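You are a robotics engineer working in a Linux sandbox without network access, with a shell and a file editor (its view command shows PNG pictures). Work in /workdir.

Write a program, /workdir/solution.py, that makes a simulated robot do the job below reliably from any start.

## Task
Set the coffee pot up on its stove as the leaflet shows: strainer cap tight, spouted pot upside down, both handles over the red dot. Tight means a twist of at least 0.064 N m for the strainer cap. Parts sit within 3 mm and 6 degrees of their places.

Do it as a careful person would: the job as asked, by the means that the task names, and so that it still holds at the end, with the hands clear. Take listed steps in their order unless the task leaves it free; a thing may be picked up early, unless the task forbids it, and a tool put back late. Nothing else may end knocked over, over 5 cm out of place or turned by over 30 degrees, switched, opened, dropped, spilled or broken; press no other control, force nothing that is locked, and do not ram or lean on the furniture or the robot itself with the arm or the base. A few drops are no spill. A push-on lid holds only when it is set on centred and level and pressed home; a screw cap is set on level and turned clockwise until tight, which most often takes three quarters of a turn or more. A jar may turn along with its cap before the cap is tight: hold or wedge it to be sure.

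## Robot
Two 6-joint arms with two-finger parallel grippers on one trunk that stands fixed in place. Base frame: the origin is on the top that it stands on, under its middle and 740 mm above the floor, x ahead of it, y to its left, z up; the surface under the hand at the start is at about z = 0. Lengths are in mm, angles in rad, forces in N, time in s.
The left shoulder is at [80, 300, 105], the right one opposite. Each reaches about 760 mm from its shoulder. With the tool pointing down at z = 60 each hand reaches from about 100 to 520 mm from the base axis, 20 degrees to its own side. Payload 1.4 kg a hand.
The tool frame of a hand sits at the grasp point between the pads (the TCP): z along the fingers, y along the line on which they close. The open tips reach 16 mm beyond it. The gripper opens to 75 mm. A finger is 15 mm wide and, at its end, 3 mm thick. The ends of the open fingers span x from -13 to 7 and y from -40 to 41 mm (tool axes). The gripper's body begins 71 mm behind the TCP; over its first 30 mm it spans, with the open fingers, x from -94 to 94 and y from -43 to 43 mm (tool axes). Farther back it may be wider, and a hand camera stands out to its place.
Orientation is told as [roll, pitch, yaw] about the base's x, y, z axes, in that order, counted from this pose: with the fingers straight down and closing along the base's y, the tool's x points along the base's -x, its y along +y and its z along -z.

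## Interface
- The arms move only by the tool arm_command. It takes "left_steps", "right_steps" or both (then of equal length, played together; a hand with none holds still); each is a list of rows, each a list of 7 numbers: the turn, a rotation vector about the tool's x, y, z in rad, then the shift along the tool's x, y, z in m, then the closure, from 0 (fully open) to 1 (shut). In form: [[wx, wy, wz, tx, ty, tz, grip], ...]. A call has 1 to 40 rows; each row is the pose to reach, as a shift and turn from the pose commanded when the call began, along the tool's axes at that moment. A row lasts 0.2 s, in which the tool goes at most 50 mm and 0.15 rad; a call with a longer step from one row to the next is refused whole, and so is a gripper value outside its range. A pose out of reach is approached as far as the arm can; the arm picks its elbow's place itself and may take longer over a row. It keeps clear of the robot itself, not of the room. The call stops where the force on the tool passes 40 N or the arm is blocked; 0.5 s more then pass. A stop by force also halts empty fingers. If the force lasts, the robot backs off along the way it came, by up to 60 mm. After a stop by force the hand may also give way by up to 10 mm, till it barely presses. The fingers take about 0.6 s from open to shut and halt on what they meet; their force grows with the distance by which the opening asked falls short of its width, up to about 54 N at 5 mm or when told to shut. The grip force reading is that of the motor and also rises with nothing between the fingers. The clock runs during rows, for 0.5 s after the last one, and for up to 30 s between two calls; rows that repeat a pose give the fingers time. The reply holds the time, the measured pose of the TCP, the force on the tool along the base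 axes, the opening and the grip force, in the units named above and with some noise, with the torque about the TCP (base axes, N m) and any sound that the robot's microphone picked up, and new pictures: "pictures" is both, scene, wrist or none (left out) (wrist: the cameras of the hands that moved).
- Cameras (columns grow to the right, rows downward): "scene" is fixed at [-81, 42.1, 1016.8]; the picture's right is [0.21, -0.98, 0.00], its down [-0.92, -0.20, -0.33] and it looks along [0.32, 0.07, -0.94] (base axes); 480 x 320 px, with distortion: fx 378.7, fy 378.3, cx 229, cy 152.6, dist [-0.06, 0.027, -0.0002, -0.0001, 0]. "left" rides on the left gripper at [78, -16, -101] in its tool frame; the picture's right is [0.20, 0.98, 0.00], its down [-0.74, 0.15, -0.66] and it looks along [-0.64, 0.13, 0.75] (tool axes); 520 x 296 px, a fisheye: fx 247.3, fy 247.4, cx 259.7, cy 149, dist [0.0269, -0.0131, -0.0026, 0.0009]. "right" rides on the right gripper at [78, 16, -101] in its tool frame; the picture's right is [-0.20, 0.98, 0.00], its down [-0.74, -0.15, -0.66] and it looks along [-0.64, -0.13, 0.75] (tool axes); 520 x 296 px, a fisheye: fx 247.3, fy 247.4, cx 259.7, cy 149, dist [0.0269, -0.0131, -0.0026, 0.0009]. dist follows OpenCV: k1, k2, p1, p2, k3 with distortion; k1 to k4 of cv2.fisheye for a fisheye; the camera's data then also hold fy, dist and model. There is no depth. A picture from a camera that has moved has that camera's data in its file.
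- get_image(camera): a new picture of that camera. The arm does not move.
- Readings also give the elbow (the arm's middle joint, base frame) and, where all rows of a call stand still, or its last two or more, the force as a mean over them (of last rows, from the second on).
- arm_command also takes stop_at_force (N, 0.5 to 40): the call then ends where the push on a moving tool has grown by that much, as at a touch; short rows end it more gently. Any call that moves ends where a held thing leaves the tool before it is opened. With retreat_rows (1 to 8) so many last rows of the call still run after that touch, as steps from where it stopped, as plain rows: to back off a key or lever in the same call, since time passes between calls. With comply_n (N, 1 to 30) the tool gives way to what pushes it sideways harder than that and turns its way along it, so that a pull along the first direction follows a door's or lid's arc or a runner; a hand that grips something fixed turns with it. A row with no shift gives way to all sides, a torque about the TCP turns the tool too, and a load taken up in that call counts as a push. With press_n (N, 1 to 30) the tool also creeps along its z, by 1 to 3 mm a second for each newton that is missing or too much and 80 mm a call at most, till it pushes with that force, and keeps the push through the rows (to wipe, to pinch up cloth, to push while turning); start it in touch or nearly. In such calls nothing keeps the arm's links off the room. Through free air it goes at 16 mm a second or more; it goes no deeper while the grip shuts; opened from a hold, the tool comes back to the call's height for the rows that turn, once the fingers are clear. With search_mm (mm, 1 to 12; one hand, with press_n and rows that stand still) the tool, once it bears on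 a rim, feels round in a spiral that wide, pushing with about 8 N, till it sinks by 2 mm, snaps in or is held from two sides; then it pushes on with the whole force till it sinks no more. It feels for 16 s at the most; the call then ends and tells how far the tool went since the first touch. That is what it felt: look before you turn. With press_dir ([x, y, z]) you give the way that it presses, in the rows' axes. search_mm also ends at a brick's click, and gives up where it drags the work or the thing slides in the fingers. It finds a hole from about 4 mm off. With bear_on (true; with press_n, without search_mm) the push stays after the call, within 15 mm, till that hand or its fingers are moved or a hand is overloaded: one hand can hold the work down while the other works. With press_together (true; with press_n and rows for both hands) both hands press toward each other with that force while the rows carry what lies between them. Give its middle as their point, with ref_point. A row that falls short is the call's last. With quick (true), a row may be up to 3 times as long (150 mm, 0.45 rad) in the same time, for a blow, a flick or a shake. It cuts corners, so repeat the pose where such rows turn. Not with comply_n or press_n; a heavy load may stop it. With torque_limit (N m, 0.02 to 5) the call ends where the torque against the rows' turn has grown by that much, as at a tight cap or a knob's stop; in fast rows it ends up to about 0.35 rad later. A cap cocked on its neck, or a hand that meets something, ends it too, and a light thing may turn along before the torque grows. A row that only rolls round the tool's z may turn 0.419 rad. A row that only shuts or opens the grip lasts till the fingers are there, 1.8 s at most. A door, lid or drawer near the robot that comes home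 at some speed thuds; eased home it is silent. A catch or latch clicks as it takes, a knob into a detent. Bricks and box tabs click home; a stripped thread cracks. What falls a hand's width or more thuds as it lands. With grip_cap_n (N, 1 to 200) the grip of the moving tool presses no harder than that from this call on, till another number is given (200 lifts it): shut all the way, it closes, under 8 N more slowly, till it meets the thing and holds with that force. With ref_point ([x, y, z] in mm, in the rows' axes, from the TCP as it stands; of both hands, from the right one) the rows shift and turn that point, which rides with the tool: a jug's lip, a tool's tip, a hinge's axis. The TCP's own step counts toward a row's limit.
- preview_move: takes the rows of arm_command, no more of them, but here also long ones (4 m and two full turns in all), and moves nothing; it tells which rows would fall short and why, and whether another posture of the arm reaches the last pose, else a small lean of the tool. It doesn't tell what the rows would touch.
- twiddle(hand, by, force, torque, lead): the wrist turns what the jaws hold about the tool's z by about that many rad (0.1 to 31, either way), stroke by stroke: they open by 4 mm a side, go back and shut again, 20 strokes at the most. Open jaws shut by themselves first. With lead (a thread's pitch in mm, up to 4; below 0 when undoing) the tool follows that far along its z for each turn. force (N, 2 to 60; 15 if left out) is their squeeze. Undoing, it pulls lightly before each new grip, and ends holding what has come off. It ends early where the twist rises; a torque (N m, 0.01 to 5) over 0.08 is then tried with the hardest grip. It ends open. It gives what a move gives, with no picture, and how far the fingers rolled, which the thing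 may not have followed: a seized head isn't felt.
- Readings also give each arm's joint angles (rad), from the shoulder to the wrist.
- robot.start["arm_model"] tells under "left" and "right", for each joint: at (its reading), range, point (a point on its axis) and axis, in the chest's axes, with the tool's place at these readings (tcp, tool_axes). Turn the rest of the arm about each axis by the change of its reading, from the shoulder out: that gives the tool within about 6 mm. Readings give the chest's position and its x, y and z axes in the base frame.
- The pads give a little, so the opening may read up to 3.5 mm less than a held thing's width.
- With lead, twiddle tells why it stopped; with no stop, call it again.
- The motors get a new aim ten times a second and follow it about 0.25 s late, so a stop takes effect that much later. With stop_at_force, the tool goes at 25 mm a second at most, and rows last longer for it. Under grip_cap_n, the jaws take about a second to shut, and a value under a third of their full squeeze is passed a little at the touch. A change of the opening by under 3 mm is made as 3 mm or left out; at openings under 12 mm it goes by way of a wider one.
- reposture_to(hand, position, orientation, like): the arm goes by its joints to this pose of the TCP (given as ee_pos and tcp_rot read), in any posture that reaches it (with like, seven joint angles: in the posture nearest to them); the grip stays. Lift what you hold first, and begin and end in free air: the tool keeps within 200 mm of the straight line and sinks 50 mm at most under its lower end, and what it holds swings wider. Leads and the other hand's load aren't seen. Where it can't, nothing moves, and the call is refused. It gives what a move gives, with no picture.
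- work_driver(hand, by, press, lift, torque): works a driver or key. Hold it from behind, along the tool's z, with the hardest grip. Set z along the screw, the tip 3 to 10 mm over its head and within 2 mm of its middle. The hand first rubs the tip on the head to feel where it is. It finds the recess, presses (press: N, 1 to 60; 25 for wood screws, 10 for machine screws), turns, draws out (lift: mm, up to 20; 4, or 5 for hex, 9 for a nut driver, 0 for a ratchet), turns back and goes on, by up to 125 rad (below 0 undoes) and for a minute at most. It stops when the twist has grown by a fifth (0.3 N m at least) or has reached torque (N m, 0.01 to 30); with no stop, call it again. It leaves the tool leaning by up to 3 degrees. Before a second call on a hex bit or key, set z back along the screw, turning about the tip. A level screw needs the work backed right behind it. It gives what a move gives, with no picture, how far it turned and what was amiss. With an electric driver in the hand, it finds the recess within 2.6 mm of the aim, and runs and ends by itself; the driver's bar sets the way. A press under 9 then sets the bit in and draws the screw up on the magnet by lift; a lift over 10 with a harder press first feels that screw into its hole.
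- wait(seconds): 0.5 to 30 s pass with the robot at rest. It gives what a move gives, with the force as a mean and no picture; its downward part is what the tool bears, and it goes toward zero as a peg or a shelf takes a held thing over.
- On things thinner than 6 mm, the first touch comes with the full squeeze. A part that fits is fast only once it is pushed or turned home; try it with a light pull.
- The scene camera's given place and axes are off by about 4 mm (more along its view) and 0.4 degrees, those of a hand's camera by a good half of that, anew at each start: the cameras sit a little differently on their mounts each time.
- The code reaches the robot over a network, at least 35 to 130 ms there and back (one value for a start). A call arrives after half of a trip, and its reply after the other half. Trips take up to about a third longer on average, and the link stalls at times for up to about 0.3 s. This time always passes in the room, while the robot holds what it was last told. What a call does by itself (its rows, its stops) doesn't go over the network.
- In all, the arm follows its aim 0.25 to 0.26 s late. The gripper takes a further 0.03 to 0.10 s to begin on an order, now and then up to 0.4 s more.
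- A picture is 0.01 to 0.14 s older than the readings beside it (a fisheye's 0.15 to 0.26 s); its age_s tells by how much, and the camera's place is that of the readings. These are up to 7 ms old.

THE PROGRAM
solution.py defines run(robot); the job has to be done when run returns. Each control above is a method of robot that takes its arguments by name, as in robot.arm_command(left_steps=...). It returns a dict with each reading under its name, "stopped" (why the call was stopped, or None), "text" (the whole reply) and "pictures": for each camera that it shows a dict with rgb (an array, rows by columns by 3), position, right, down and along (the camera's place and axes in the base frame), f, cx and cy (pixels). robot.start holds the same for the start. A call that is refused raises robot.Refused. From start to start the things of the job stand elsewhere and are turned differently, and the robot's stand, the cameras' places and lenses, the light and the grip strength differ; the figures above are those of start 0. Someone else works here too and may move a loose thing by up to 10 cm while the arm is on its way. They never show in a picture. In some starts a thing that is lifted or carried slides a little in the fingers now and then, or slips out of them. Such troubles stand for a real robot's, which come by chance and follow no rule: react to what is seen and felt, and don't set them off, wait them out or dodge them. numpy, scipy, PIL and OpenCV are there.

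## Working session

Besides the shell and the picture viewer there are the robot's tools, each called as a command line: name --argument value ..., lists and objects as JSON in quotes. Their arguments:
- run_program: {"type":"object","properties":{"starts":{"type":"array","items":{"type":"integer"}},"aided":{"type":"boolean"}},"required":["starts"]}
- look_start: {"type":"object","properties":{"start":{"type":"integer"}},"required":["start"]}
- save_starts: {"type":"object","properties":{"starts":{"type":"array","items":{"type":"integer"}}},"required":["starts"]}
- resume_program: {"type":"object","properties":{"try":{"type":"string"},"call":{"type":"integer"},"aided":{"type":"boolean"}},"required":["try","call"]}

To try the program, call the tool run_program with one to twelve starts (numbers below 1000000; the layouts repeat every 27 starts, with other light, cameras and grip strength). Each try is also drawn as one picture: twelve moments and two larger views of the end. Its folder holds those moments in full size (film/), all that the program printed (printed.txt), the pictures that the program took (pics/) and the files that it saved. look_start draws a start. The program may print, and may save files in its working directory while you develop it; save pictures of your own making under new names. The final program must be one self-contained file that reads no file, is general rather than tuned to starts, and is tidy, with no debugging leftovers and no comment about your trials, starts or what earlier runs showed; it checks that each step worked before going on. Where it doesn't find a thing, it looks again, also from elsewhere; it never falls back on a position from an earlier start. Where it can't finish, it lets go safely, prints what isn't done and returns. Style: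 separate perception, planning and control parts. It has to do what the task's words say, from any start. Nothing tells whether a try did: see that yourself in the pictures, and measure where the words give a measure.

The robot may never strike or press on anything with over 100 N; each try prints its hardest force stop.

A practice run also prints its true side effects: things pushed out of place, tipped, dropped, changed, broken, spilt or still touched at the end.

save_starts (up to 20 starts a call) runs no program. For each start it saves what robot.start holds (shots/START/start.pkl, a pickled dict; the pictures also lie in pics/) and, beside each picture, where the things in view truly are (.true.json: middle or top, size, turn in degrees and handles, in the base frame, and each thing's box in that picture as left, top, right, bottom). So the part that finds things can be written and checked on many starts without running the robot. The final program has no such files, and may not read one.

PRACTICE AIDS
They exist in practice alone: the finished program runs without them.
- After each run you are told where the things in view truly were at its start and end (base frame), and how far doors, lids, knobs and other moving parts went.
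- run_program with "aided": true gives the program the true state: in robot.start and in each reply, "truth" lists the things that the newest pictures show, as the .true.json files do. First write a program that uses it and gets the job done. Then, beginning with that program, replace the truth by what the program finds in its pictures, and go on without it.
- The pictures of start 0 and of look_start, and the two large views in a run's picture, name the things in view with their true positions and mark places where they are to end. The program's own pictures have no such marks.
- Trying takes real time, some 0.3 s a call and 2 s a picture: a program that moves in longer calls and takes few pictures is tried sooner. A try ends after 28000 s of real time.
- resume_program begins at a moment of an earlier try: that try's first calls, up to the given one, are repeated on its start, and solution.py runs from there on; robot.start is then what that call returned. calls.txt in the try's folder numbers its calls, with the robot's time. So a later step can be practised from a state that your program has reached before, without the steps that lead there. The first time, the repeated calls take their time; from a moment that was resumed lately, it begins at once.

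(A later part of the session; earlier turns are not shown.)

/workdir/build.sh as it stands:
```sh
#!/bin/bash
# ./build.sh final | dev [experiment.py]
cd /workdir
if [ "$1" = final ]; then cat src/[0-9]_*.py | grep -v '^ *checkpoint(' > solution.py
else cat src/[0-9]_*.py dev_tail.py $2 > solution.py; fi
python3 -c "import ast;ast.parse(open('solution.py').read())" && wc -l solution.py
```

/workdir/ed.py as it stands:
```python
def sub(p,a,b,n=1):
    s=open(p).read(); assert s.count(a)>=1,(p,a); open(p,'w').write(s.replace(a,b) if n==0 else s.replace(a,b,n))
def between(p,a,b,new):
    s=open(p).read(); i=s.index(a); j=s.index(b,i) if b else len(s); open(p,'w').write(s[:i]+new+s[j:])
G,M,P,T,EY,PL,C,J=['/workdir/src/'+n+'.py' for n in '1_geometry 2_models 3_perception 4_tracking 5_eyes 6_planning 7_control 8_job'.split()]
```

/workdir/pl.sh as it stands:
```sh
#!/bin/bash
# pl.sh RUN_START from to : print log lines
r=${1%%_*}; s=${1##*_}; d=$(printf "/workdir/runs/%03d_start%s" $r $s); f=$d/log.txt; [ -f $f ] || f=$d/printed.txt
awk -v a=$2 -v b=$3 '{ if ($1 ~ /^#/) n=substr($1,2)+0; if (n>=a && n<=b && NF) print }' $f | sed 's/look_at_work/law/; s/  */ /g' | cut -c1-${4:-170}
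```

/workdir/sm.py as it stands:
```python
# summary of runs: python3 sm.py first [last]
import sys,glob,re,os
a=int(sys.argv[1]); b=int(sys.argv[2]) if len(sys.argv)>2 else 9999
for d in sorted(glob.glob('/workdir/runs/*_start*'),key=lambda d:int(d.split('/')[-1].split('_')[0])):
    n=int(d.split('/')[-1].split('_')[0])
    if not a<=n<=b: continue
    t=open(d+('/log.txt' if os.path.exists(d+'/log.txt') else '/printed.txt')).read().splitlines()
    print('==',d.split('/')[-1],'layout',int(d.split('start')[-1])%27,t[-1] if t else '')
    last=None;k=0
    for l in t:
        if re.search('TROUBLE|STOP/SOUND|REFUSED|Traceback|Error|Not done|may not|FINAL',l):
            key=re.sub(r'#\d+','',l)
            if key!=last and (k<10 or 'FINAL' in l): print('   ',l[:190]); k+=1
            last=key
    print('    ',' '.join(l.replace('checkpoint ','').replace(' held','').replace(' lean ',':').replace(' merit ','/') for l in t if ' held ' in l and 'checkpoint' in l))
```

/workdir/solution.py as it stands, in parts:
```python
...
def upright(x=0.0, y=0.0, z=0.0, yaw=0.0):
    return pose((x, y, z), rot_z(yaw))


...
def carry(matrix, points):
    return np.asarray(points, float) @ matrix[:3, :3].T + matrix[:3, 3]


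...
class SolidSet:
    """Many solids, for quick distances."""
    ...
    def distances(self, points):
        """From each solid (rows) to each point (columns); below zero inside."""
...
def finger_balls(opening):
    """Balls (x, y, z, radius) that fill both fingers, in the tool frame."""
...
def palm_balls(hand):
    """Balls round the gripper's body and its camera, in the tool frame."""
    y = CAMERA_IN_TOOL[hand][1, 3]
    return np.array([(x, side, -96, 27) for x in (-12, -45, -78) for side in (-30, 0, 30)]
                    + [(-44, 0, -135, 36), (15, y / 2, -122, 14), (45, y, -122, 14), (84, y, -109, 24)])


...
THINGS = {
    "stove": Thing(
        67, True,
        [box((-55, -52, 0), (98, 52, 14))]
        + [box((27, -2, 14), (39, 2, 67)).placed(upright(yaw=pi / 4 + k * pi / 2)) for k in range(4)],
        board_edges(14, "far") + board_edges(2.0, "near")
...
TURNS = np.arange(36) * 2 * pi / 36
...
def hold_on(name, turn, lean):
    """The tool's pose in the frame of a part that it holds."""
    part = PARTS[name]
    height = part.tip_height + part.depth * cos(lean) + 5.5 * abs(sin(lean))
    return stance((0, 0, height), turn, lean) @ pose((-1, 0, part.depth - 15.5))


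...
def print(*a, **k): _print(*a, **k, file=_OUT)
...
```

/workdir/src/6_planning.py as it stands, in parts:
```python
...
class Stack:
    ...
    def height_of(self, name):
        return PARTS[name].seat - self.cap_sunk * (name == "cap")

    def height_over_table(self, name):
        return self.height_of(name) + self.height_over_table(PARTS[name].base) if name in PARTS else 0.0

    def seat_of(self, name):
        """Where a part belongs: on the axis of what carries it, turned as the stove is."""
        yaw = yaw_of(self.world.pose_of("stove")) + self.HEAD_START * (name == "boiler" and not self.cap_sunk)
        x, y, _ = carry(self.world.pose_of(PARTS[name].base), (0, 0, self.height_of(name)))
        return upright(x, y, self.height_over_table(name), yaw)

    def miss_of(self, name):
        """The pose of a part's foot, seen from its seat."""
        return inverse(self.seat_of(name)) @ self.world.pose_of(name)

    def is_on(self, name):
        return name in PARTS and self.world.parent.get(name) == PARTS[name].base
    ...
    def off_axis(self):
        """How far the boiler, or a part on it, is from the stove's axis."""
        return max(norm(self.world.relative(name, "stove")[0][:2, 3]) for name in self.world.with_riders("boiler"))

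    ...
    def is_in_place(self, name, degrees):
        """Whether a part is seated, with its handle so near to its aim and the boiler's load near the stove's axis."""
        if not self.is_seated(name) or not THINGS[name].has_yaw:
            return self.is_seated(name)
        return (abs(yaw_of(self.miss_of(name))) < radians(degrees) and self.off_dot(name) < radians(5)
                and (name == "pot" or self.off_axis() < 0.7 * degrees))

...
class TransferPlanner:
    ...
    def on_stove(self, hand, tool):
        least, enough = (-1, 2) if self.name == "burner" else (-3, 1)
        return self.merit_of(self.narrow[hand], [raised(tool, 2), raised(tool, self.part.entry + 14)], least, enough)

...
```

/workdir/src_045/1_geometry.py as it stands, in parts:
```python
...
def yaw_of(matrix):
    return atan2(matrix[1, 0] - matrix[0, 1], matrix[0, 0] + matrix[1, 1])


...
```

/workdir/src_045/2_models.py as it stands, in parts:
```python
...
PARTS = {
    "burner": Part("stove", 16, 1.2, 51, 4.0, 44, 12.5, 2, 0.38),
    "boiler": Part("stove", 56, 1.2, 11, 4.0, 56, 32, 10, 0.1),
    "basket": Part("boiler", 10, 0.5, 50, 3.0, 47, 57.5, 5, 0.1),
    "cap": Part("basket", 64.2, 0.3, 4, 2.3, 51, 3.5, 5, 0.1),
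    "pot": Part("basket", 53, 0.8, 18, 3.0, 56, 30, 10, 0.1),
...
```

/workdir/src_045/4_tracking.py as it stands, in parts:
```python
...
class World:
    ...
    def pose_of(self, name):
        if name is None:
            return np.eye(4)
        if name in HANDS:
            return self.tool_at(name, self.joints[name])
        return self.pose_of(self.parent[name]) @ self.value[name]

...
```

View /workdir/v/a.png

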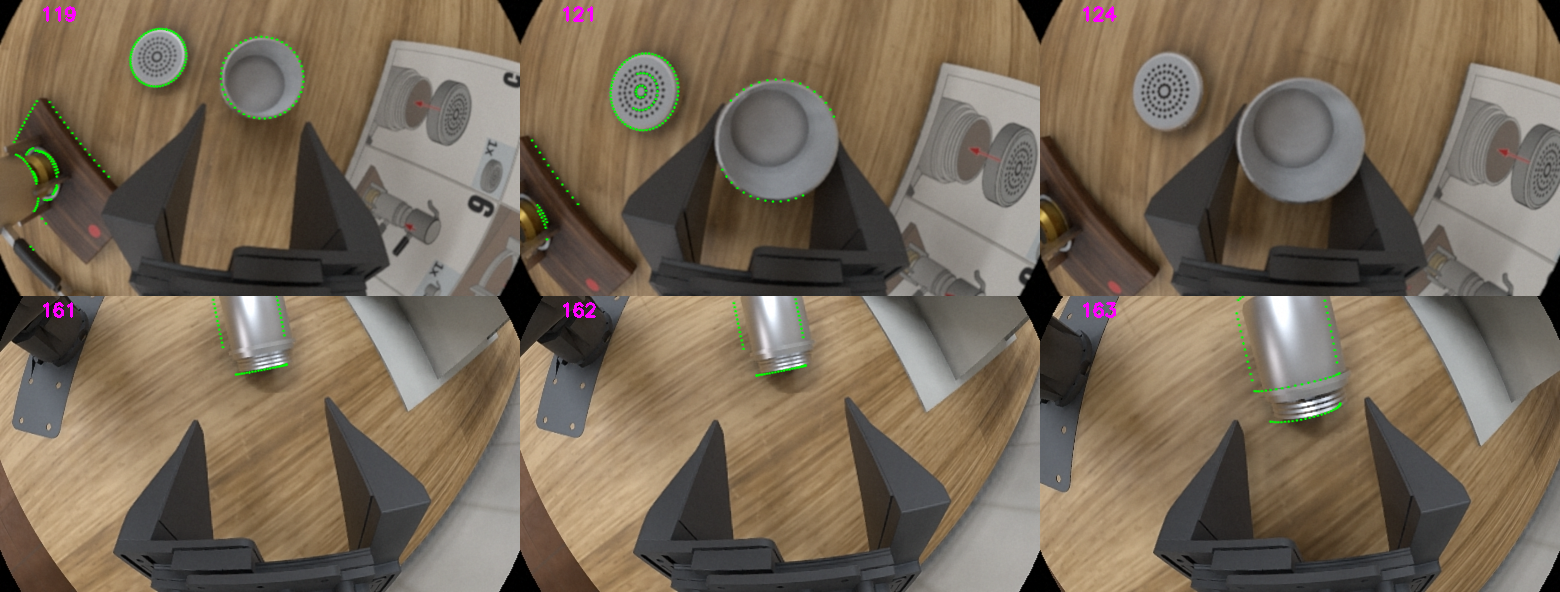

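```bash
cd /workdir && cat > t_bur.py <<'EOF'
import sys,pickle
exec(open('solution.py').read().split('# ---------------------------------------------------------------- development')[0])
posts=SolidSet(THINGS['stove'].solids)
for lean in (0.12,0.25,0.38,0.52):
    out=[]
    for k in range(0,19):
        b=np.vstack([finger_balls(48),palm_balls('left')]); g=[]
        for h in (2,65):
            t=upright(z=16+h)@hold_on('burner',TURNS[k],lean)
            g.append((posts.distances(carry(t,b[:,:3]))-b[:,3]).min())
        out.append(min(g))
    print(lean,np.round(out,1).tolist())
EOF
python3 t_bur.py; grep -h "checkpoint burner held" runs/04[0245]_*/log.txt runs/039*/log.txt | awk '{print $7}' | sort | uniq -c; grep -l "burner does not go" runs/0[34]*/log.txt
```

```text
0.12 [-3.2, -5.4, -3.8, -6.0, -4.9, -4.9, -6.0, -3.8, -5.4, -3.2, -5.4, -3.8, -6.0, -4.9, -4.9, -6.0, -3.8, -5.4, -3.2]
0.25 [-0.4, -6.0, -5.7, -4.6, -5.5, -5.5, -4.6, -5.7, -6.0, -0.4, -6.0, -5.7, -4.6, -5.5, -5.5, -4.6, -5.7, -6.0, -0.4]
0.38 [2.7, -2.8, -5.7, -5.1, -5.3, -5.3, -5.1, -5.7, -2.8, 2.7, -2.8, -5.7, -5.1, -5.3, -5.3, -5.1, -5.7, -2.8, 2.7]
0.52 [-1.2, -6.1, -5.6, -4.8, -5.5, -5.5, -4.8, -5.6, -6.1, -1.2, -6.1, -5.6, -4.8, -5.5, -5.5, -4.8, -5.6, -6.1, -1.2]
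      2 0.25
     62 0.38
      3 0.52
runs/032_start34/log.txt
runs/032_start35/log.txt
runs/042_start71/log.txt
runs/045_start98/log.txt
```

```bash
cd /workdir && python3 - <<'EOF'
from ed import *
sub(PL,'''        least, enough = (-1, 2) if self.name == "burner" else (-3, 1)
''','''        least, enough = (max(1 - self.setbacks / 2, -1.5), 2) if self.name == "burner" else (-3, 1)
''')
sub(PL,'''        """Where a part belongs: on the axis of what carries it, turned as the stove is."""
        yaw = yaw_of(self.world.pose_of("stove")) + self.HEAD_START * (name == "boiler" and not self.cap_sunk)
        x, y, _ = carry(self.world.pose_of(PARTS[name].base), (0, 0, self.height_of(name)))
        return upright(x, y, self.height_over_table(name), yaw)
''','''        """Where a part belongs: on the axis of what carries it, turned as the stove is.

        The pot uses its play to get nearer to the stove's axis.
        """
        stove = self.world.pose_of("stove")
        yaw = yaw_of(stove) + self.HEAD_START * (name == "boiler" and not self.cap_sunk)
        carried = carry(self.world.pose_of(PARTS[name].base), (0, 0, self.height_of(name)))
        x, y, _ = carried + (name == "pot") * np.clip((stove[:3, 3] - carried) / 4, -0.4, 0.4)
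        return upright(x, y, self.height_over_table(name), yaw)
''')
sub(PL,"self.off_axis() < 0.7 * degrees","self.off_axis() < 0.62 * degrees")
EOF
./build.sh dev && cat dry.sh && timeout 550 ./dry.sh $(seq 0 26) 2>&1 | grep "st(" | cut -c1-170
```

```text
2904 solution.py
export OMP_NUM_THREADS=1; a=("$@"); n=$(( (${#a[@]}+1)/2 ))
(python3 t_dry.py ${a[@]:0:$n} > v/d1.txt 2>&1 &  python3 t_dry.py ${a[@]:$n} > v/d2.txt 2>&1; wait); cat v/d1.txt v/d2.txt | grep -v '^ *$' | cut -c1-230
 0 st(211,  46) 19s  bur:l0.38/34 boi:l0.12/32 bas:l0.38/30 {0.9s} cap:l0.25/32 {1.4s} [screw l l0.25 15] pot:l-0.30/24 
 1 st(145,  70) 11s  bur:l0.38/34 boi:l0.12/34 bas:l0.38/30 cap:l0.38/30 [screw l l0.25 15] pot:l0.38/30
 2 st(181,   7) 11s  bur:l0.38/34 boi:l0.12/32 bas:l0.38/30 {0.9s} cap:l0.25/32 {1.0s} [screw l l0.25 15] pot:r0.52/26
 3 st(367, 227) 12s  bur:l0.38/34 boi:l0.12/28 bas:l0.25/27 {1.3s} cap:l0.25/32 [screw l l0.25 15] pot:r0.12/30 pot:l0.38/28
 4 st(122,-119) 20s  bur:l0.38/34 boi:l0.25/31 bas:l0.38/28 cap:l0.38/30 [screw r l0.25 13] pot:r0.38/22 {0.7s}
 5 st(172,  92) 12s  bur:l0.38/34 boi:l0.12/34 bas:l0.38/30 cap:l0.25/32 [screw l l0.25 15] pot:r0.12/33 pot:l0.25/30
 6 st(275,  -2) 11s  bur:l0.38/34 boi:l0.12/30 bas:l0.38/30 cap:l0.25/32 [screw l l0.38 14] pot:l0.52/27
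 7 st(178, -13) 11s  bur:r0.38/34 boi:l0.12/34 bas:r0.38/30 cap:l0.25/32 [screw l l0.25 15] pot:r0.25/27
 8 st(225,  -1) 15s  bur:r0.38/33 boi:r0.12/34 bas:l0.25/27 {0.9s} {1.4s} cap:r0.12/30 {1.2s} [screw r l0.25 15] pot:l0.38/29
 9 st(136, -63) 11s  bur:r0.38/34 boi:r0.52/28 bas:l0.38/30 cap:l0.25/32 [screw l l0.25 12] pot:r0.38/30 {0.8s}
10 st(295,-420) 11s  bur:r0.38/34 boi:r0.12/34 bas:r0.38/30 {1.0s} cap:r0.25/32 {1.7s} [screw r l0.25 16] pot:r0.52/28
11 st(197,  33) 12s  bur:l0.38/34 boi:l0.12/34 bas:l0.38/30 {1.1s} cap:l0.25/32 [screw l l0.25 16] pot:r0.38/27 {0.8s}
12 st(182,  53) 11s  bur:l0.38/34 boi:l0.12/30 bas:l0.38/29 cap:l0.25/32 [screw l l0.25 16] pot:l0.38/30
13 st(305, 168) 12s  bur:l0.38/34 boi:l0.12/34 bas:l0.38/30 cap:l0.12/28 {0.8s} [screw l l0.25 16] pot:l0.38/27
14 st(355,-102) 43s  
15 st(218,   8) 12s  bur:l0.38/34 boi:l0.12/32 bas:l0.38/30 {0.7s} cap:l0.25/32 {1.3s} [screw l l0.25 15] pot:r0.52/25
16 st(197,-174) 11s  bur:l0.38/34 boi:l0.38/30 bas:l0.52/26 cap:l0.52/28 [screw r l0.25 13] pot:l0.25/31 pot:r0.38/27
17 st(352,  53) 10s  bur:l0.38/31 boi:l0.12/32 bas:l0.38/30 {1.0s} cap:l0.25/31 [screw l l0.38 13] pot:l0.38/28
18 st(198,  31) 11s  bur:l0.38/34 boi:l0.12/34 bas:l0.38/30 {1.1s} cap:l0.12/28 [screw l l0.25 16] pot:r0.38/30
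19 st(194,  -9) 13s  bur:l0.38/34 boi:l0.12/32 bas:l0.38/30 {1.6s} cap:l0.25/32 [screw l l0.25 14] pot:r0.25/27 {1.0s}
20 st(213,  98) 12s  bur:l0.38/34 boi:l-0.15/24 bas:l0.38/30 cap:l0.25/32 {1.7s} [screw l l0.25 16] pot:l0.38/28
21 st(152,  67) 17s  {1.1s} bur:l0.38/34 boi:l0.12/34 bas:l0.38/30 {1.0s} cap:l-0.15/23 cap:l0.25/32 [screw l l0.25 16] pot:r0.38/25 {1.5s}
22 st(278, 187) 13s  {1.3s} {2.0s} bur:l0.38/34 boi:l0.25/32 bas:l0.38/30 cap:l0.25/32 [screw l l0.25 16] pot:l0.12/31 pot:l0.25/30
23 st(285, -78) 14s  bur:r0.38/34 boi:l0.25/28 bas:r0.38/30 cap:l0.38/30 [screw r l0.25 16] pot:r-0.15/26 {1.9s} pot:r0.38/29
24 st(227,  31) 12s  bur:l0.38/34 boi:l0.12/34 bas:l0.38/30 {0.8s} cap:l0.25/31 [screw l l0.25 15] pot:r0.12/33 pot:l0.38/30
25 st(239, 179) 13s  bur:l0.38/29 boi:l0.12/30 bas:l0.38/30 cap:l0.25/32 {2.3s} [screw l l0.25 15] pot:l0.38/30
26 st(200,  13) 13s  bur:l0.38/34 boi:l0.12/32 bas:r0.38/30 {1.1s} cap:l0.25/32 {0.9s} [screw l l0.25 15] pot:r0.38/30
```

```bash
cd /workdir && ./dry.sh 14 14 2>&1 | head -20 | cut -c1-200; grep -h "checkpoint burner held" runs/0*_start{14,41,68,95}/log.txt; python3 sm.py 40 | grep -A4 start68 | cut -c1-200
```

```text
14 st(355,-102) 45s  
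    route left m12 [ -0.83 453.88 117.94  -0.91   0.4 ] c38 (solid 21/28 at [ 60. 300.  55.] ball 2: 38) -> [ -1.74 446.01  98.96   0.64   0.38] c9 (solid 19/28 at [-85.   0. 346.] ball 10: 13)
    route left m6 [ -0.83 453.88 117.94  -0.91   0.4 ] c38 (solid 21/28 at [ 60. 300.  55.] ball 2: 38) -> [ -1.74 446.01  98.96   0.64   0.38] c7 (solid 19/28 at [-85.   0. 346.] ball 10: 13)
    !!Setback: the left arm finds no clear way
 bur:r0.38/37 boi:r0.25/32 bas:r0.38/30 cap:r0.25/32 [screw r l0.25 14] pot:r0.38/27
14 st(355,-102) 45s  
    route left m12 [ -0.83 453.88 117.94  -0.91   0.4 ] c38 (solid 21/28 at [ 60. 300.  55.] ball 2: 38) -> [ -1.74 446.01  98.96   0.64   0.38] c9 (solid 19/28 at [-85.   0. 346.] ball 10: 13)
    route left m6 [ -0.83 453.88 117.94  -0.91   0.4 ] c38 (solid 21/28 at [ 60. 300.  55.] ball 2: 38) -> [ -1.74 446.01  98.96   0.64   0.38] c7 (solid 19/28 at [-85.   0. 346.] ball 10: 13)
    !!Setback: the left arm finds no clear way
 bur:r0.38/37 boi:r0.25/32 bas:r0.38/30 cap:r0.25/32 [screw r l0.25 14] pot:r0.38/27
#44 checkpoint burner held left lean 0.38 merit 32
#36 checkpoint burner held right lean 0.38 merit 37
#35 checkpoint burner held left lean 0.38 merit 32
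== 040_start68 layout 14 END []
    #27 TROUBLE ('the left arm finds no clear way',) random_way<route<route<travel<reach_for<take
    #73 STOP/SOUND stopped in row 4 (right hand): the held thing left the tool; the commanded pose is now the measured one [] grip<take<bring
    #73 TROUBLE ('the right arm was stopped: stopped in row 4 (right hand): the held thing left the tool; the commanded pose is now the measured one',) play<set_opening<grip<take<bring<place
    FINAL bur 1.2/16/y0/t0 boi 1.6/56/y0/t0 bas 1.9/66/y-0/t0 cap 1.9/124/y-0/t0 pot 1.4/119/y0/t0 calls 246grep: runs/0*_start41/log.txt: No such file or directory
```

```bash
cd /workdir && rm -rf src_046 && cp -r src src_046; df -h . | tail -1
```

```text
/dev/vda        252G   13G   70G  15% /
```

run_program --starts '[105,106,107,108,109,110,111,112,113,114,115,116]' --aided true

```text
start 105: the program ran to its end; ended at 712 s after 278 calls; force stops 0; side effects: none; picture: runs/046_start105/film.png
truly, at the start (base frame, mm): spirit stove middle [248.0, 26.0, 34.0], turned -15.0 degrees; brass burner middle [408.0, -47.0, 12.0], turned 136.0 degrees; water boiler middle [320.0, 370.0, 30.0], turned 83.0 degrees; coffee basket middle [306.0, 169.0, 34.0], turned -101.0 degrees; spouted pot middle [175.0, -185.0, 30.0], turned 31.0 degrees; strainer cap middle [447.0, 203.0, 6.0], turned 93.0 degrees; leaflet middle [580.0, -69.0, 133.0], turned -89.0 degrees
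truly, at the end (base frame, mm): spirit stove middle [248.0, 26.0, 34.0], turned -15.0 degrees; brass burner middle [227.0, 31.0, 28.0], turned -147.0 degrees; water boiler middle [255.0, 24.0, 86.0], turned -15.0 degrees; coffee basket middle [226.0, 31.0, 100.0], turned -162.0 degrees; spouted pot middle [239.0, 27.0, 149.0], turned -15.0 degrees
END [] 2 troubles

start 106: the program ran to its end; ended at 594 s after 225 calls; force stops 0; side effects: none; picture: runs/046_start106/film.png
truly, at the start (base frame, mm): spirit stove middle [218.0, 178.0, 34.0], turned -176.0 degrees; brass burner middle [77.0, 84.0, 12.0], turned -173.0 degrees; water boiler middle [382.0, 74.0, 30.0], turned -37.0 degrees; coffee basket middle [326.0, 417.0, 34.0], turned 11.0 degrees; spouted pot middle [325.0, -93.0, 30.0], turned 113.0 degrees; strainer cap middle [300.0, 552.0, 6.0], turned -79.0 degrees; leaflet middle [571.0, 21.0, 133.0], turned -87.0 degrees
truly, at the end (base frame, mm): spirit stove middle [214.0, 123.0, 34.0], turned -177.0 degrees; brass burner middle [236.0, 124.0, 28.0], turned -120.0 degrees; water boiler middle [206.0, 122.0, 86.0], turned -176.0 degrees; coffee basket middle [237.0, 124.0, 100.0], turned -48.0 degrees; spouted pot middle [222.0, 124.0, 149.0], turned -178.0 degrees
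END [] 0 troubles

start 107: the program ran to its end; ended at 616 s after 231 calls; force stops 0; side effects: none; picture: runs/046_start107/film.png
truly, at the start (base frame, mm): spirit stove middle [181.0, 5.0, 34.0], turned -157.0 degrees; brass burner middle [338.0, -4.0, 12.0], turned 36.0 degrees; water boiler middle [262.0, 167.0, 30.0], turned 33.0 degrees; coffee basket middle [308.0, -159.0, 34.0], turned 118.0 degrees; spouted pot middle [217.0, -384.0, 30.0], turned 78.0 degrees; strainer cap middle [299.0, 330.0, 6.0], turned 154.0 degrees; leaflet middle [554.0, -151.0, 133.0], turned -79.0 degrees
truly, at the end (base frame, mm): spirit stove middle [182.0, 5.0, 34.0], turned -157.0 degrees; brass burner middle [201.0, 13.0, 28.0], turned -41.0 degrees; water boiler middle [174.0, 2.0, 86.0], turned -156.0 degrees; coffee basket middle [201.0, 14.0, 100.0], turned 168.0 degrees; spouted pot middle [187.0, 8.0, 149.0], turned -157.0 degrees; leaflet middle [554.0, -151.0, 133.0], turned -79.0 degrees
END [] 0 troubles

start 108: the program ran to its end; ended at 596 s after 218 calls; force stops 0; side effects: none; picture: runs/046_start108/film.png
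truly, at the start (base frame, mm): spirit stove middle [192.0, 37.0, 34.0], turned -153.0 degrees; brass burner middle [121.0, -139.0, 12.0], turned -110.0 degrees; water boiler middle [306.0, 482.0, 30.0], turned 114.0 degrees; coffee basket middle [293.0, 298.0, 34.0], turned 109.0 degrees; spouted pot middle [334.0, -28.0, 30.0], turned 87.0 degrees; strainer cap middle [400.0, 223.0, 6.0], turned 168.0 degrees; leaflet middle [624.0, 47.0, 133.0], turned -81.0 degrees
truly, at the end (base frame, mm): spirit stove middle [192.0, 37.0, 34.0], turned -153.0 degrees; brass burner middle [211.0, 48.0, 28.0], turned -115.0 degrees; water boiler middle [183.0, 35.0, 86.0], turned -154.0 degrees; coffee basket middle [210.0, 48.0, 100.0], turned 31.0 degrees; spouted pot middle [197.0, 42.0, 149.0], turned -152.0 degrees
END [] 1 troubles

start 109: the program ran to its end; ended at 626 s after 239 calls; force stops 0; side effects: none; picture: runs/046_start109/film.png
truly, at the start (base frame, mm): spirit stove middle [143.0, 92.0, 34.0], turned 98.0 degrees; brass burner middle [341.0, -121.0, 12.0], turned -50.0 degrees; water boiler middle [291.0, 65.0, 30.0], turned 70.0 degrees; coffee basket middle [266.0, 242.0, 34.0], turned 114.0 degrees; spouted pot middle [171.0, -64.0, 30.0], turned 165.0 degrees; strainer cap middle [442.0, 293.0, 6.0], turned -19.0 degrees; leaflet middle [612.0, 154.0, 133.0], turned -87.0 degrees
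truly, at the end (base frame, mm): spirit stove middle [143.0, 92.0, 34.0], turned 98.0 degrees; brass burner middle [146.0, 70.0, 28.0], turned -42.0 degrees; water boiler middle [142.0, 101.0, 86.0], turned 96.0 degrees; coffee basket middle [145.0, 71.0, 100.0], turned 94.0 degrees; spouted pot middle [143.0, 85.0, 149.0], turned 98.0 degrees
END [] 1 troubles

start 110: the program ran to its end; ended at 935 s after 261 calls; force stops 0; side effects: none; picture: runs/046_start110/film.png
truly, at the start (base frame, mm): spirit stove middle [200.0, -3.0, 34.0], turned -29.0 degrees; brass burner middle [382.0, 7.0, 12.0], turned 130.0 degrees; water boiler middle [265.0, 200.0, 30.0], turned 175.0 degrees; coffee basket middle [434.0, 244.0, 34.0], turned -159.0 degrees; spouted pot middle [361.0, -299.0, 30.0], turned -157.0 degrees; strainer cap middle [309.0, 412.0, 6.0], turned -91.0 degrees; leaflet middle [606.0, 40.0, 133.0], turned -89.0 degrees
truly, at the end (base frame, mm): spirit stove middle [200.0, -3.0, 34.0], turned -29.0 degrees; brass burner middle [382.0, 7.0, 12.0], turned 130.0 degrees; water boiler middle [265.0, 200.0, 30.0], turned 175.0 degrees; coffee basket middle [359.0, 207.0, 34.0], turned -161.0 degrees; spouted pot middle [361.0, -299.0, 30.0], turned -157.0 degrees; strainer cap middle [309.0, 412.0, 6.0], turned -91.0 degrees
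END ['the burner in its ring'] 8 troubles

start 111: the program ran to its end; ended at 771 s after 288 calls; force stops 0; side effects: none; picture: runs/046_start111/film.png
truly, at the start (base frame, mm): spirit stove middle [357.0, 209.0, 34.0], turned -119.0 degrees; brass burner middle [321.0, -8.0, 12.0], turned -66.0 degrees; water boiler middle [120.0, 145.0, 30.0], turned -69.0 degrees; coffee basket middle [196.0, 342.0, 34.0], turned -144.0 degrees; spouted pot middle [262.0, -189.0, 30.0], turned -119.0 degrees; strainer cap middle [346.0, 411.0, 6.0], turned 28.0 degrees; leaflet middle [569.0, 206.0, 133.0], turned -88.0 degrees
truly, at the end (base frame, mm): spirit stove middle [357.0, 209.0, 34.0], turned -119.0 degrees; brass burner middle [367.0, 228.0, 28.0], turned -12.0 degrees; water boiler middle [353.0, 202.0, 86.0], turned -119.0 degrees; coffee basket middle [368.0, 228.0, 100.0], turned 136.0 degrees; spouted pot middle [361.0, 216.0, 149.0], turned -119.0 degrees; leaflet middle [569.0, 206.0, 133.0], turned -88.0 degrees
END [] 2 troubles

start 112: the program ran to its end; ended at 553 s after 209 calls; force stops 0; side effects: none; picture: runs/046_start112/film.png
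truly, at the start (base frame, mm): spirit stove middle [101.0, -118.0, 34.0], turned 176.0 degrees; brass burner middle [319.0, -102.0, 12.0], turned -10.0 degrees; water boiler middle [272.0, 188.0, 30.0], turned -138.0 degrees; coffee basket middle [501.0, 218.0, 34.0], turned 147.0 degrees; spouted pot middle [340.0, -229.0, 30.0], turned 65.0 degrees; strainer cap middle [305.0, 307.0, 6.0], turned -69.0 degrees; leaflet middle [531.0, -104.0, 133.0], turned -89.0 degrees
truly, at the end (base frame, mm): spirit stove middle [188.0, -87.0, 34.0], turned 179.0 degrees; brass burner middle [210.0, -88.0, 28.0], turned -59.0 degrees; water boiler middle [181.0, -87.0, 86.0], turned 178.0 degrees; coffee basket middle [211.0, -88.0, 100.0], turned 64.0 degrees; spouted pot middle [197.0, -88.0, 149.0], turned 178.0 degrees; strainer cap middle [211.0, -88.0, 130.0], turned -170.0 degrees; leaflet middle [531.0, -104.0, 133.0], turned -89.0 degrees
END [] 0 troubles

start 113: the program ran to its end; ended at 670 s after 254 calls; force stops 0; side effects: none; picture: runs/046_start113/film.png
truly, at the start (base frame, mm): spirit stove middle [194.0, 89.0, 34.0], turned -9.0 degrees; brass burner middle [384.0, 0.0, 12.0], turned 99.0 degrees; water boiler middle [281.0, 234.0, 30.0], turned -68.0 degrees; coffee basket middle [339.0, 73.0, 34.0], turned -171.0 degrees; spouted pot middle [372.0, -147.0, 30.0], turned 119.0 degrees; strainer cap middle [231.0, 357.0, 6.0], turned -48.0 degrees; leaflet middle [574.0, 61.0, 133.0], turned -98.0 degrees
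truly, at the end (base frame, mm): spirit stove middle [194.0, 152.0, 34.0], turned -13.0 degrees; brass burner middle [173.0, 157.0, 28.0], turned 127.0 degrees; water boiler middle [202.0, 151.0, 86.0], turned -12.0 degrees; coffee basket middle [172.0, 158.0, 100.0], turned 125.0 degrees; spouted pot middle [185.0, 154.0, 149.0], turned -13.0 degrees
END [] 0 troubles

start 114: the program ran to its end; ended at 592 s after 225 calls; force stops 0; side effects: none; picture: runs/046_start114/film.png
truly, at the start (base frame, mm): spirit stove middle [297.0, -1.0, 34.0], turned 4.0 degrees; brass burner middle [408.0, 98.0, 12.0], turned -101.0 degrees; water boiler middle [212.0, 214.0, 30.0], turned -153.0 degrees; coffee basket middle [234.0, 458.0, 34.0], turned 75.0 degrees; spouted pot middle [233.0, -237.0, 30.0], turned -99.0 degrees; strainer cap middle [445.0, 399.0, 6.0], turned -71.0 degrees; leaflet middle [621.0, 114.0, 133.0], turned -80.0 degrees
truly, at the end (base frame, mm): spirit stove middle [297.0, -1.0, 34.0], turned 4.0 degrees; brass burner middle [275.0, -3.0, 28.0], turned -97.0 degrees; water boiler middle [306.0, 0.0, 86.0], turned 2.0 degrees; coffee basket middle [276.0, -1.0, 100.0], turned 2.0 degrees; spouted pot middle [290.0, 0.0, 149.0], turned 5.0 degrees; strainer cap middle [276.0, -1.0, 130.0], turned -141.0 degrees
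END [] 0 troubles

start 115: the program ran to its end; ended at 569 s after 219 calls; force stops 0; side effects: none; picture: runs/046_start115/film.png
truly, at the start (base frame, mm): spirit stove middle [161.0, -1.0, 34.0], turned 145.0 degrees; brass burner middle [447.0, -306.0, 12.0], turned 169.0 degrees; water boiler middle [380.0, 316.0, 30.0], turned 169.0 degrees; coffee basket middle [133.0, 174.0, 34.0], turned 4.0 degrees; spouted pot middle [288.0, -233.0, 30.0], turned 130.0 degrees; strainer cap middle [218.0, 179.0, 6.0], turned -104.0 degrees; leaflet middle [522.0, 24.0, 133.0], turned -98.0 degrees
truly, at the end (base frame, mm): spirit stove middle [161.0, -1.0, 34.0], turned 145.0 degrees; brass burner middle [179.0, -13.0, 28.0], turned -46.0 degrees; water boiler middle [154.0, 5.0, 86.0], turned 143.0 degrees; coffee basket middle [178.0, -13.0, 100.0], turned -4.0 degrees; spouted pot middle [166.0, -5.0, 149.0], turned 145.0 degrees; strainer cap middle [178.0, -13.0, 130.0], turned 159.0 degrees
END [] 0 troubles

start 116: the program ran to its end; ended at 826 s after 289 calls; force stops 0; side effects: none; picture: runs/046_start116/film.png
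truly, at the start (base frame, mm): spirit stove middle [226.0, 20.0, 34.0], turned 89.0 degrees; brass burner middle [138.0, 192.0, 12.0], turned -25.0 degrees; water boiler middle [361.0, -37.0, 30.0], turned 59.0 degrees; coffee basket middle [37.0, -115.0, 34.0], turned -170.0 degrees; spouted pot middle [244.0, 251.0, 30.0], turned -114.0 degrees; strainer cap middle [76.0, 99.0, 6.0], turned -5.0 degrees
truly, at the end (base frame, mm): spirit stove middle [194.0, -71.0, 34.0], turned 91.0 degrees; brass burner middle [194.0, -93.0, 28.0], turned -94.0 degrees; water boiler middle [196.0, -63.0, 86.0], turned 89.0 degrees; coffee basket middle [195.0, -93.0, 100.0], turned 129.0 degrees; spouted pot middle [195.0, -78.0, 149.0], turned 91.0 degrees
END [] 3 troubles
```

```bash
cd /workdir; python3 sm.py 46 | grep -v "^     #" | cut -c1-170; ./pl.sh 46_110 1 80 170 | head -60
```

```text
== 046_start114 layout 6 END []
    FINAL bur 0.7/16/y-0/t0 boi 1.5/56/y-2/t0 bas 1.6/66/y-0/t0 cap 1.6/124/y-0/t0 pot 1.2/119/y1/t0 calls 224
== 046_start105 layout 24 END []
    #33 STOP/SOUND stopped in row 6 (left hand): the held thing left the tool; the commanded pose is now the measured one [] hover<put_on<bring
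    #33 TROUBLE ('the left arm was stopped: stopped in row 6 (left hand): the held thing left the tool; the commanded pose is now the measured one',) play<follow<_follow<
    #50 STOP/SOUND stopped in row 9 (right hand): the held thing left the tool; the commanded pose is now the measured one [] lift<bring<place
    #50 TROUBLE ('the right arm was stopped: stopped in row 9 (right hand): the held thing left the tool; the commanded pose is now the measured one',) play<follow<_follo
    FINAL bur 0.6/16/y-0/t0 boi 1.2/56/y0/t0 bas 1.4/66/y-0/t0 cap 1.4/124/y0/t0 pot 2.4/119/y0/t0 calls 277
== 046_start106 layout 25 END []
    FINAL bur 0.5/16/y0/t0 boi 0.5/56/y1/t0 bas 1.5/66/y0/t0 cap 1.5/124/y0/t0 pot 1.1/119/y-1/t0 calls 224
== 046_start115 layout 7 END []
    FINAL bur 0.5/16/y0/t0 boi 0.7/56/y-2/t0 bas 0.7/66/y-0/t0 cap 0.7/124/y0/t0 pot 0.7/119/y0/t0 calls 218
== 046_start109 layout 1 END []
    #65 STOP/SOUND stopped in row 2 (left hand): the held thing left the tool; the commanded pose is now the measured one [] grip<take<bring
    #65 TROUBLE ('the left arm was stopped: stopped in row 2 (left hand): the held thing left the tool; the commanded pose is now the measured one',) play<set_opening<gri
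    FINAL bur 0.7/16/y-0/t0 boi 1.0/56/y-2/t0 bas 1.0/66/y-0/t0 cap 1.0/124/y0/t0 pot 1.0/119/y0/t0 calls 238
== 046_start116 layout 8 END []
    #47 TROUBLE ('could not find the pot',) complete<work<run<run<run<<module>
    #88 TROUBLE ('the right arm was stopped: out of reach',) play<follow<_follow<go<reach_for<take
    FINAL bur 0.6/16/y0/t0 boi 1.2/56/y-2/t0 bas 0.8/66/y0/t0 cap 0.8/124/y-0/t0 pot 0.9/119/y0/t0 calls 288
== 046_start113 layout 5 END []
    FINAL bur 0.2/16/y0/t0 boi 0.6/56/y1/t0 bas 1.6/66/y0/t0 cap 1.6/124/y-0/t0 pot 2.2/119/y0/t0 calls 253
== 046_start108 layout 0 END []
    #213 TROUBLE ('the left arm finds no clear way',) random_way<route<route<travel<face<view
    FINAL bur 1.2/16/y0/t0 boi 1.8/56/y-1/t0 bas 1.7/66/y-0/t0 cap 1.7/124/y-0/t0 pot 2.5/119/y1/t0 calls 217
== 046_start107 layout 26 END []
    FINAL bur 0.9/16/y0/t0 boi 0.9/56/y1/t0 bas 1.0/66/y-0/t0 cap 1.0/124/y-0/t0 pot 1.5/119/y0/t0 calls 230
== 046_start112 layout 4 END []
    FINAL bur 0.8/16/y0/t0 boi 1.6/56/y-1/t0 bas 1.6/66/y-0/t0 cap 1.6/124/y0/t0 pot 2.3/119/y-1/t0 calls 208
== 046_start110 layout 2 END ['the burner in its ring']
    #55 TROUBLE ('could not find the basket',) complete<work<run<run<run<<module>
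    Not done: the burner in its ring; the boiler on the posts; the basket in the boiler; the cap on the basket; the cap tight; the boiler's handle over the dot; the pot o
    FINAL bur 200.8/0/y0/t0 boi 221.4/0/y-156/t0 bas 267.3/0/y-0/t0 cap 424.3/0/y-0/t0 pot 357.4/0/y-128/t0 calls 260
     
== 046_start111 layout 3 END []
    #31 STOP/SOUND stopped in row 7 (left hand): the held thing left the tool; the commanded pose is now the measured one [] lift<bring<place
    #31 TROUBLE ('the left arm was stopped: stopped in row 7 (left hand): the held thing left the tool; the commanded pose is now the measured one',) play<follow<_follow<
    #49 STOP/SOUND stopped in row 6 (left hand): the held thing left the tool; the commanded pose is now the measured one [] hover<put_on<bring
    #49 TROUBLE ('the left arm was stopped: stopped in row 6 (left hand): the held thing left the tool; the commanded pose is now the measured one',) play<follow<_follow<
    FINAL bur 0.5/16/y0/t0 boi 0.5/56/y0/t0 bas 0.6/66/y-0/t0 cap 0.6/124/y0/t0 pot 1.1/119/y0/t0 calls 287
#6 sightings l stove | sto 0.98/126/7 sto 0.27/106/4 sto 0.28/127/3 
#7 sightings l stove | sto 0.96/134/2 
#8 calibrate l stove | sto 0.98/120/1 
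#9 calibrate l stove | sto 0.94/137/1 
#10 calibrate l stove | sto 0.98/136/2 
#11 sightings l burner | bur 1.00/48/0 sto 1.00/74/2 
#12 sightings l burner | bur 1.00/48/2 
#13 sightings l basket | bur 1.00/48/2 NOT SEEN {'basket'} 
#14 sightings l basket | NOT SEEN {'basket'} 
#15 sightings l basket | NOT SEEN {'basket'} 
#17 calibrate r stove | sto 0.96/135/1 sto 0.32/115/8 sto 0.24/116/3 bur 1.00/48/1 
#18 calibrate r stove | sto 0.92/113/2 
#19 calibrate r stove | sto 0.92/137/5 bur 1.00/48/1 
#20 sightings r basket | NOT SEEN {'basket'} 
#21 sightings r basket | NOT SEEN {'basket'} 
#22 sightings r basket | NOT SEEN {'basket'} 
#24 sightings l pot | pot 0.80/88/8 pot 0.25/28/0 sto 0.99/137/0 
#25 sightings l pot | pot 0.76/88/3 bur 1.00/48/0 
#27 sightings r boiler | boi 0.80/88/3 
#28 sightings r boiler | boi 0.76/88/4 
#34 sightings l cap | cap 0.92/64/1 pot 0.95/40/1 
#35 sightings l cap | cap 0.98/64/0 
#37 scan_spot l | bur 1.00/48/0 cap 1.00/50/2 pot 1.00/17/0 
#39 scan_spot r | boi 0.88/66/0 
#41 scan_spot l | sto 1.00/141/0 cap 1.00/30/0 pot 0.58/31/0 
#42 scan_spot l | sto 0.98/125/2 bur 1.00/21/0 cap 1.00/41/1 pot 0.70/88/6 
#44 scan_spot r | sto 1.00/126/1 
#45 scan_spot r | sto 0.98/118/1 bur 1.00/48/2 pot 0.04/24/0 pot 0.04/24/0 
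#46 scan_spot r | sto 0.96/112/0 
#48 scan_spot r | 
#49 scan_spot r | boi 0.26/23/1 boi 0.26/23/1 
#51 scan_spot l | sto 1.00/56/1 bur 1.00/48/0 cap 1.00/64/1 pot 1.00/64/1 
#53 scan_spot r | 
#55 scan_spot l | sto 0.97/86/6 pot 0.18/17/0 pot 0.18/17/0 
#55 TROUBLE ('could not find the basket',) complete<work<run<run<run<<module>
Setback: could not find the basket
#65 scan_spot l | sto 0.95/58/2 
#68 scan_spot l | 
#69 scan_spot l | 
#71 scan_spot r | 
#72 scan_spot r | 
#73 scan_spot r | 
#75 scan_spot l | 
#77 scan_spot r | 
#79 scan_spot l | 
#80 scan_spot l | 
```

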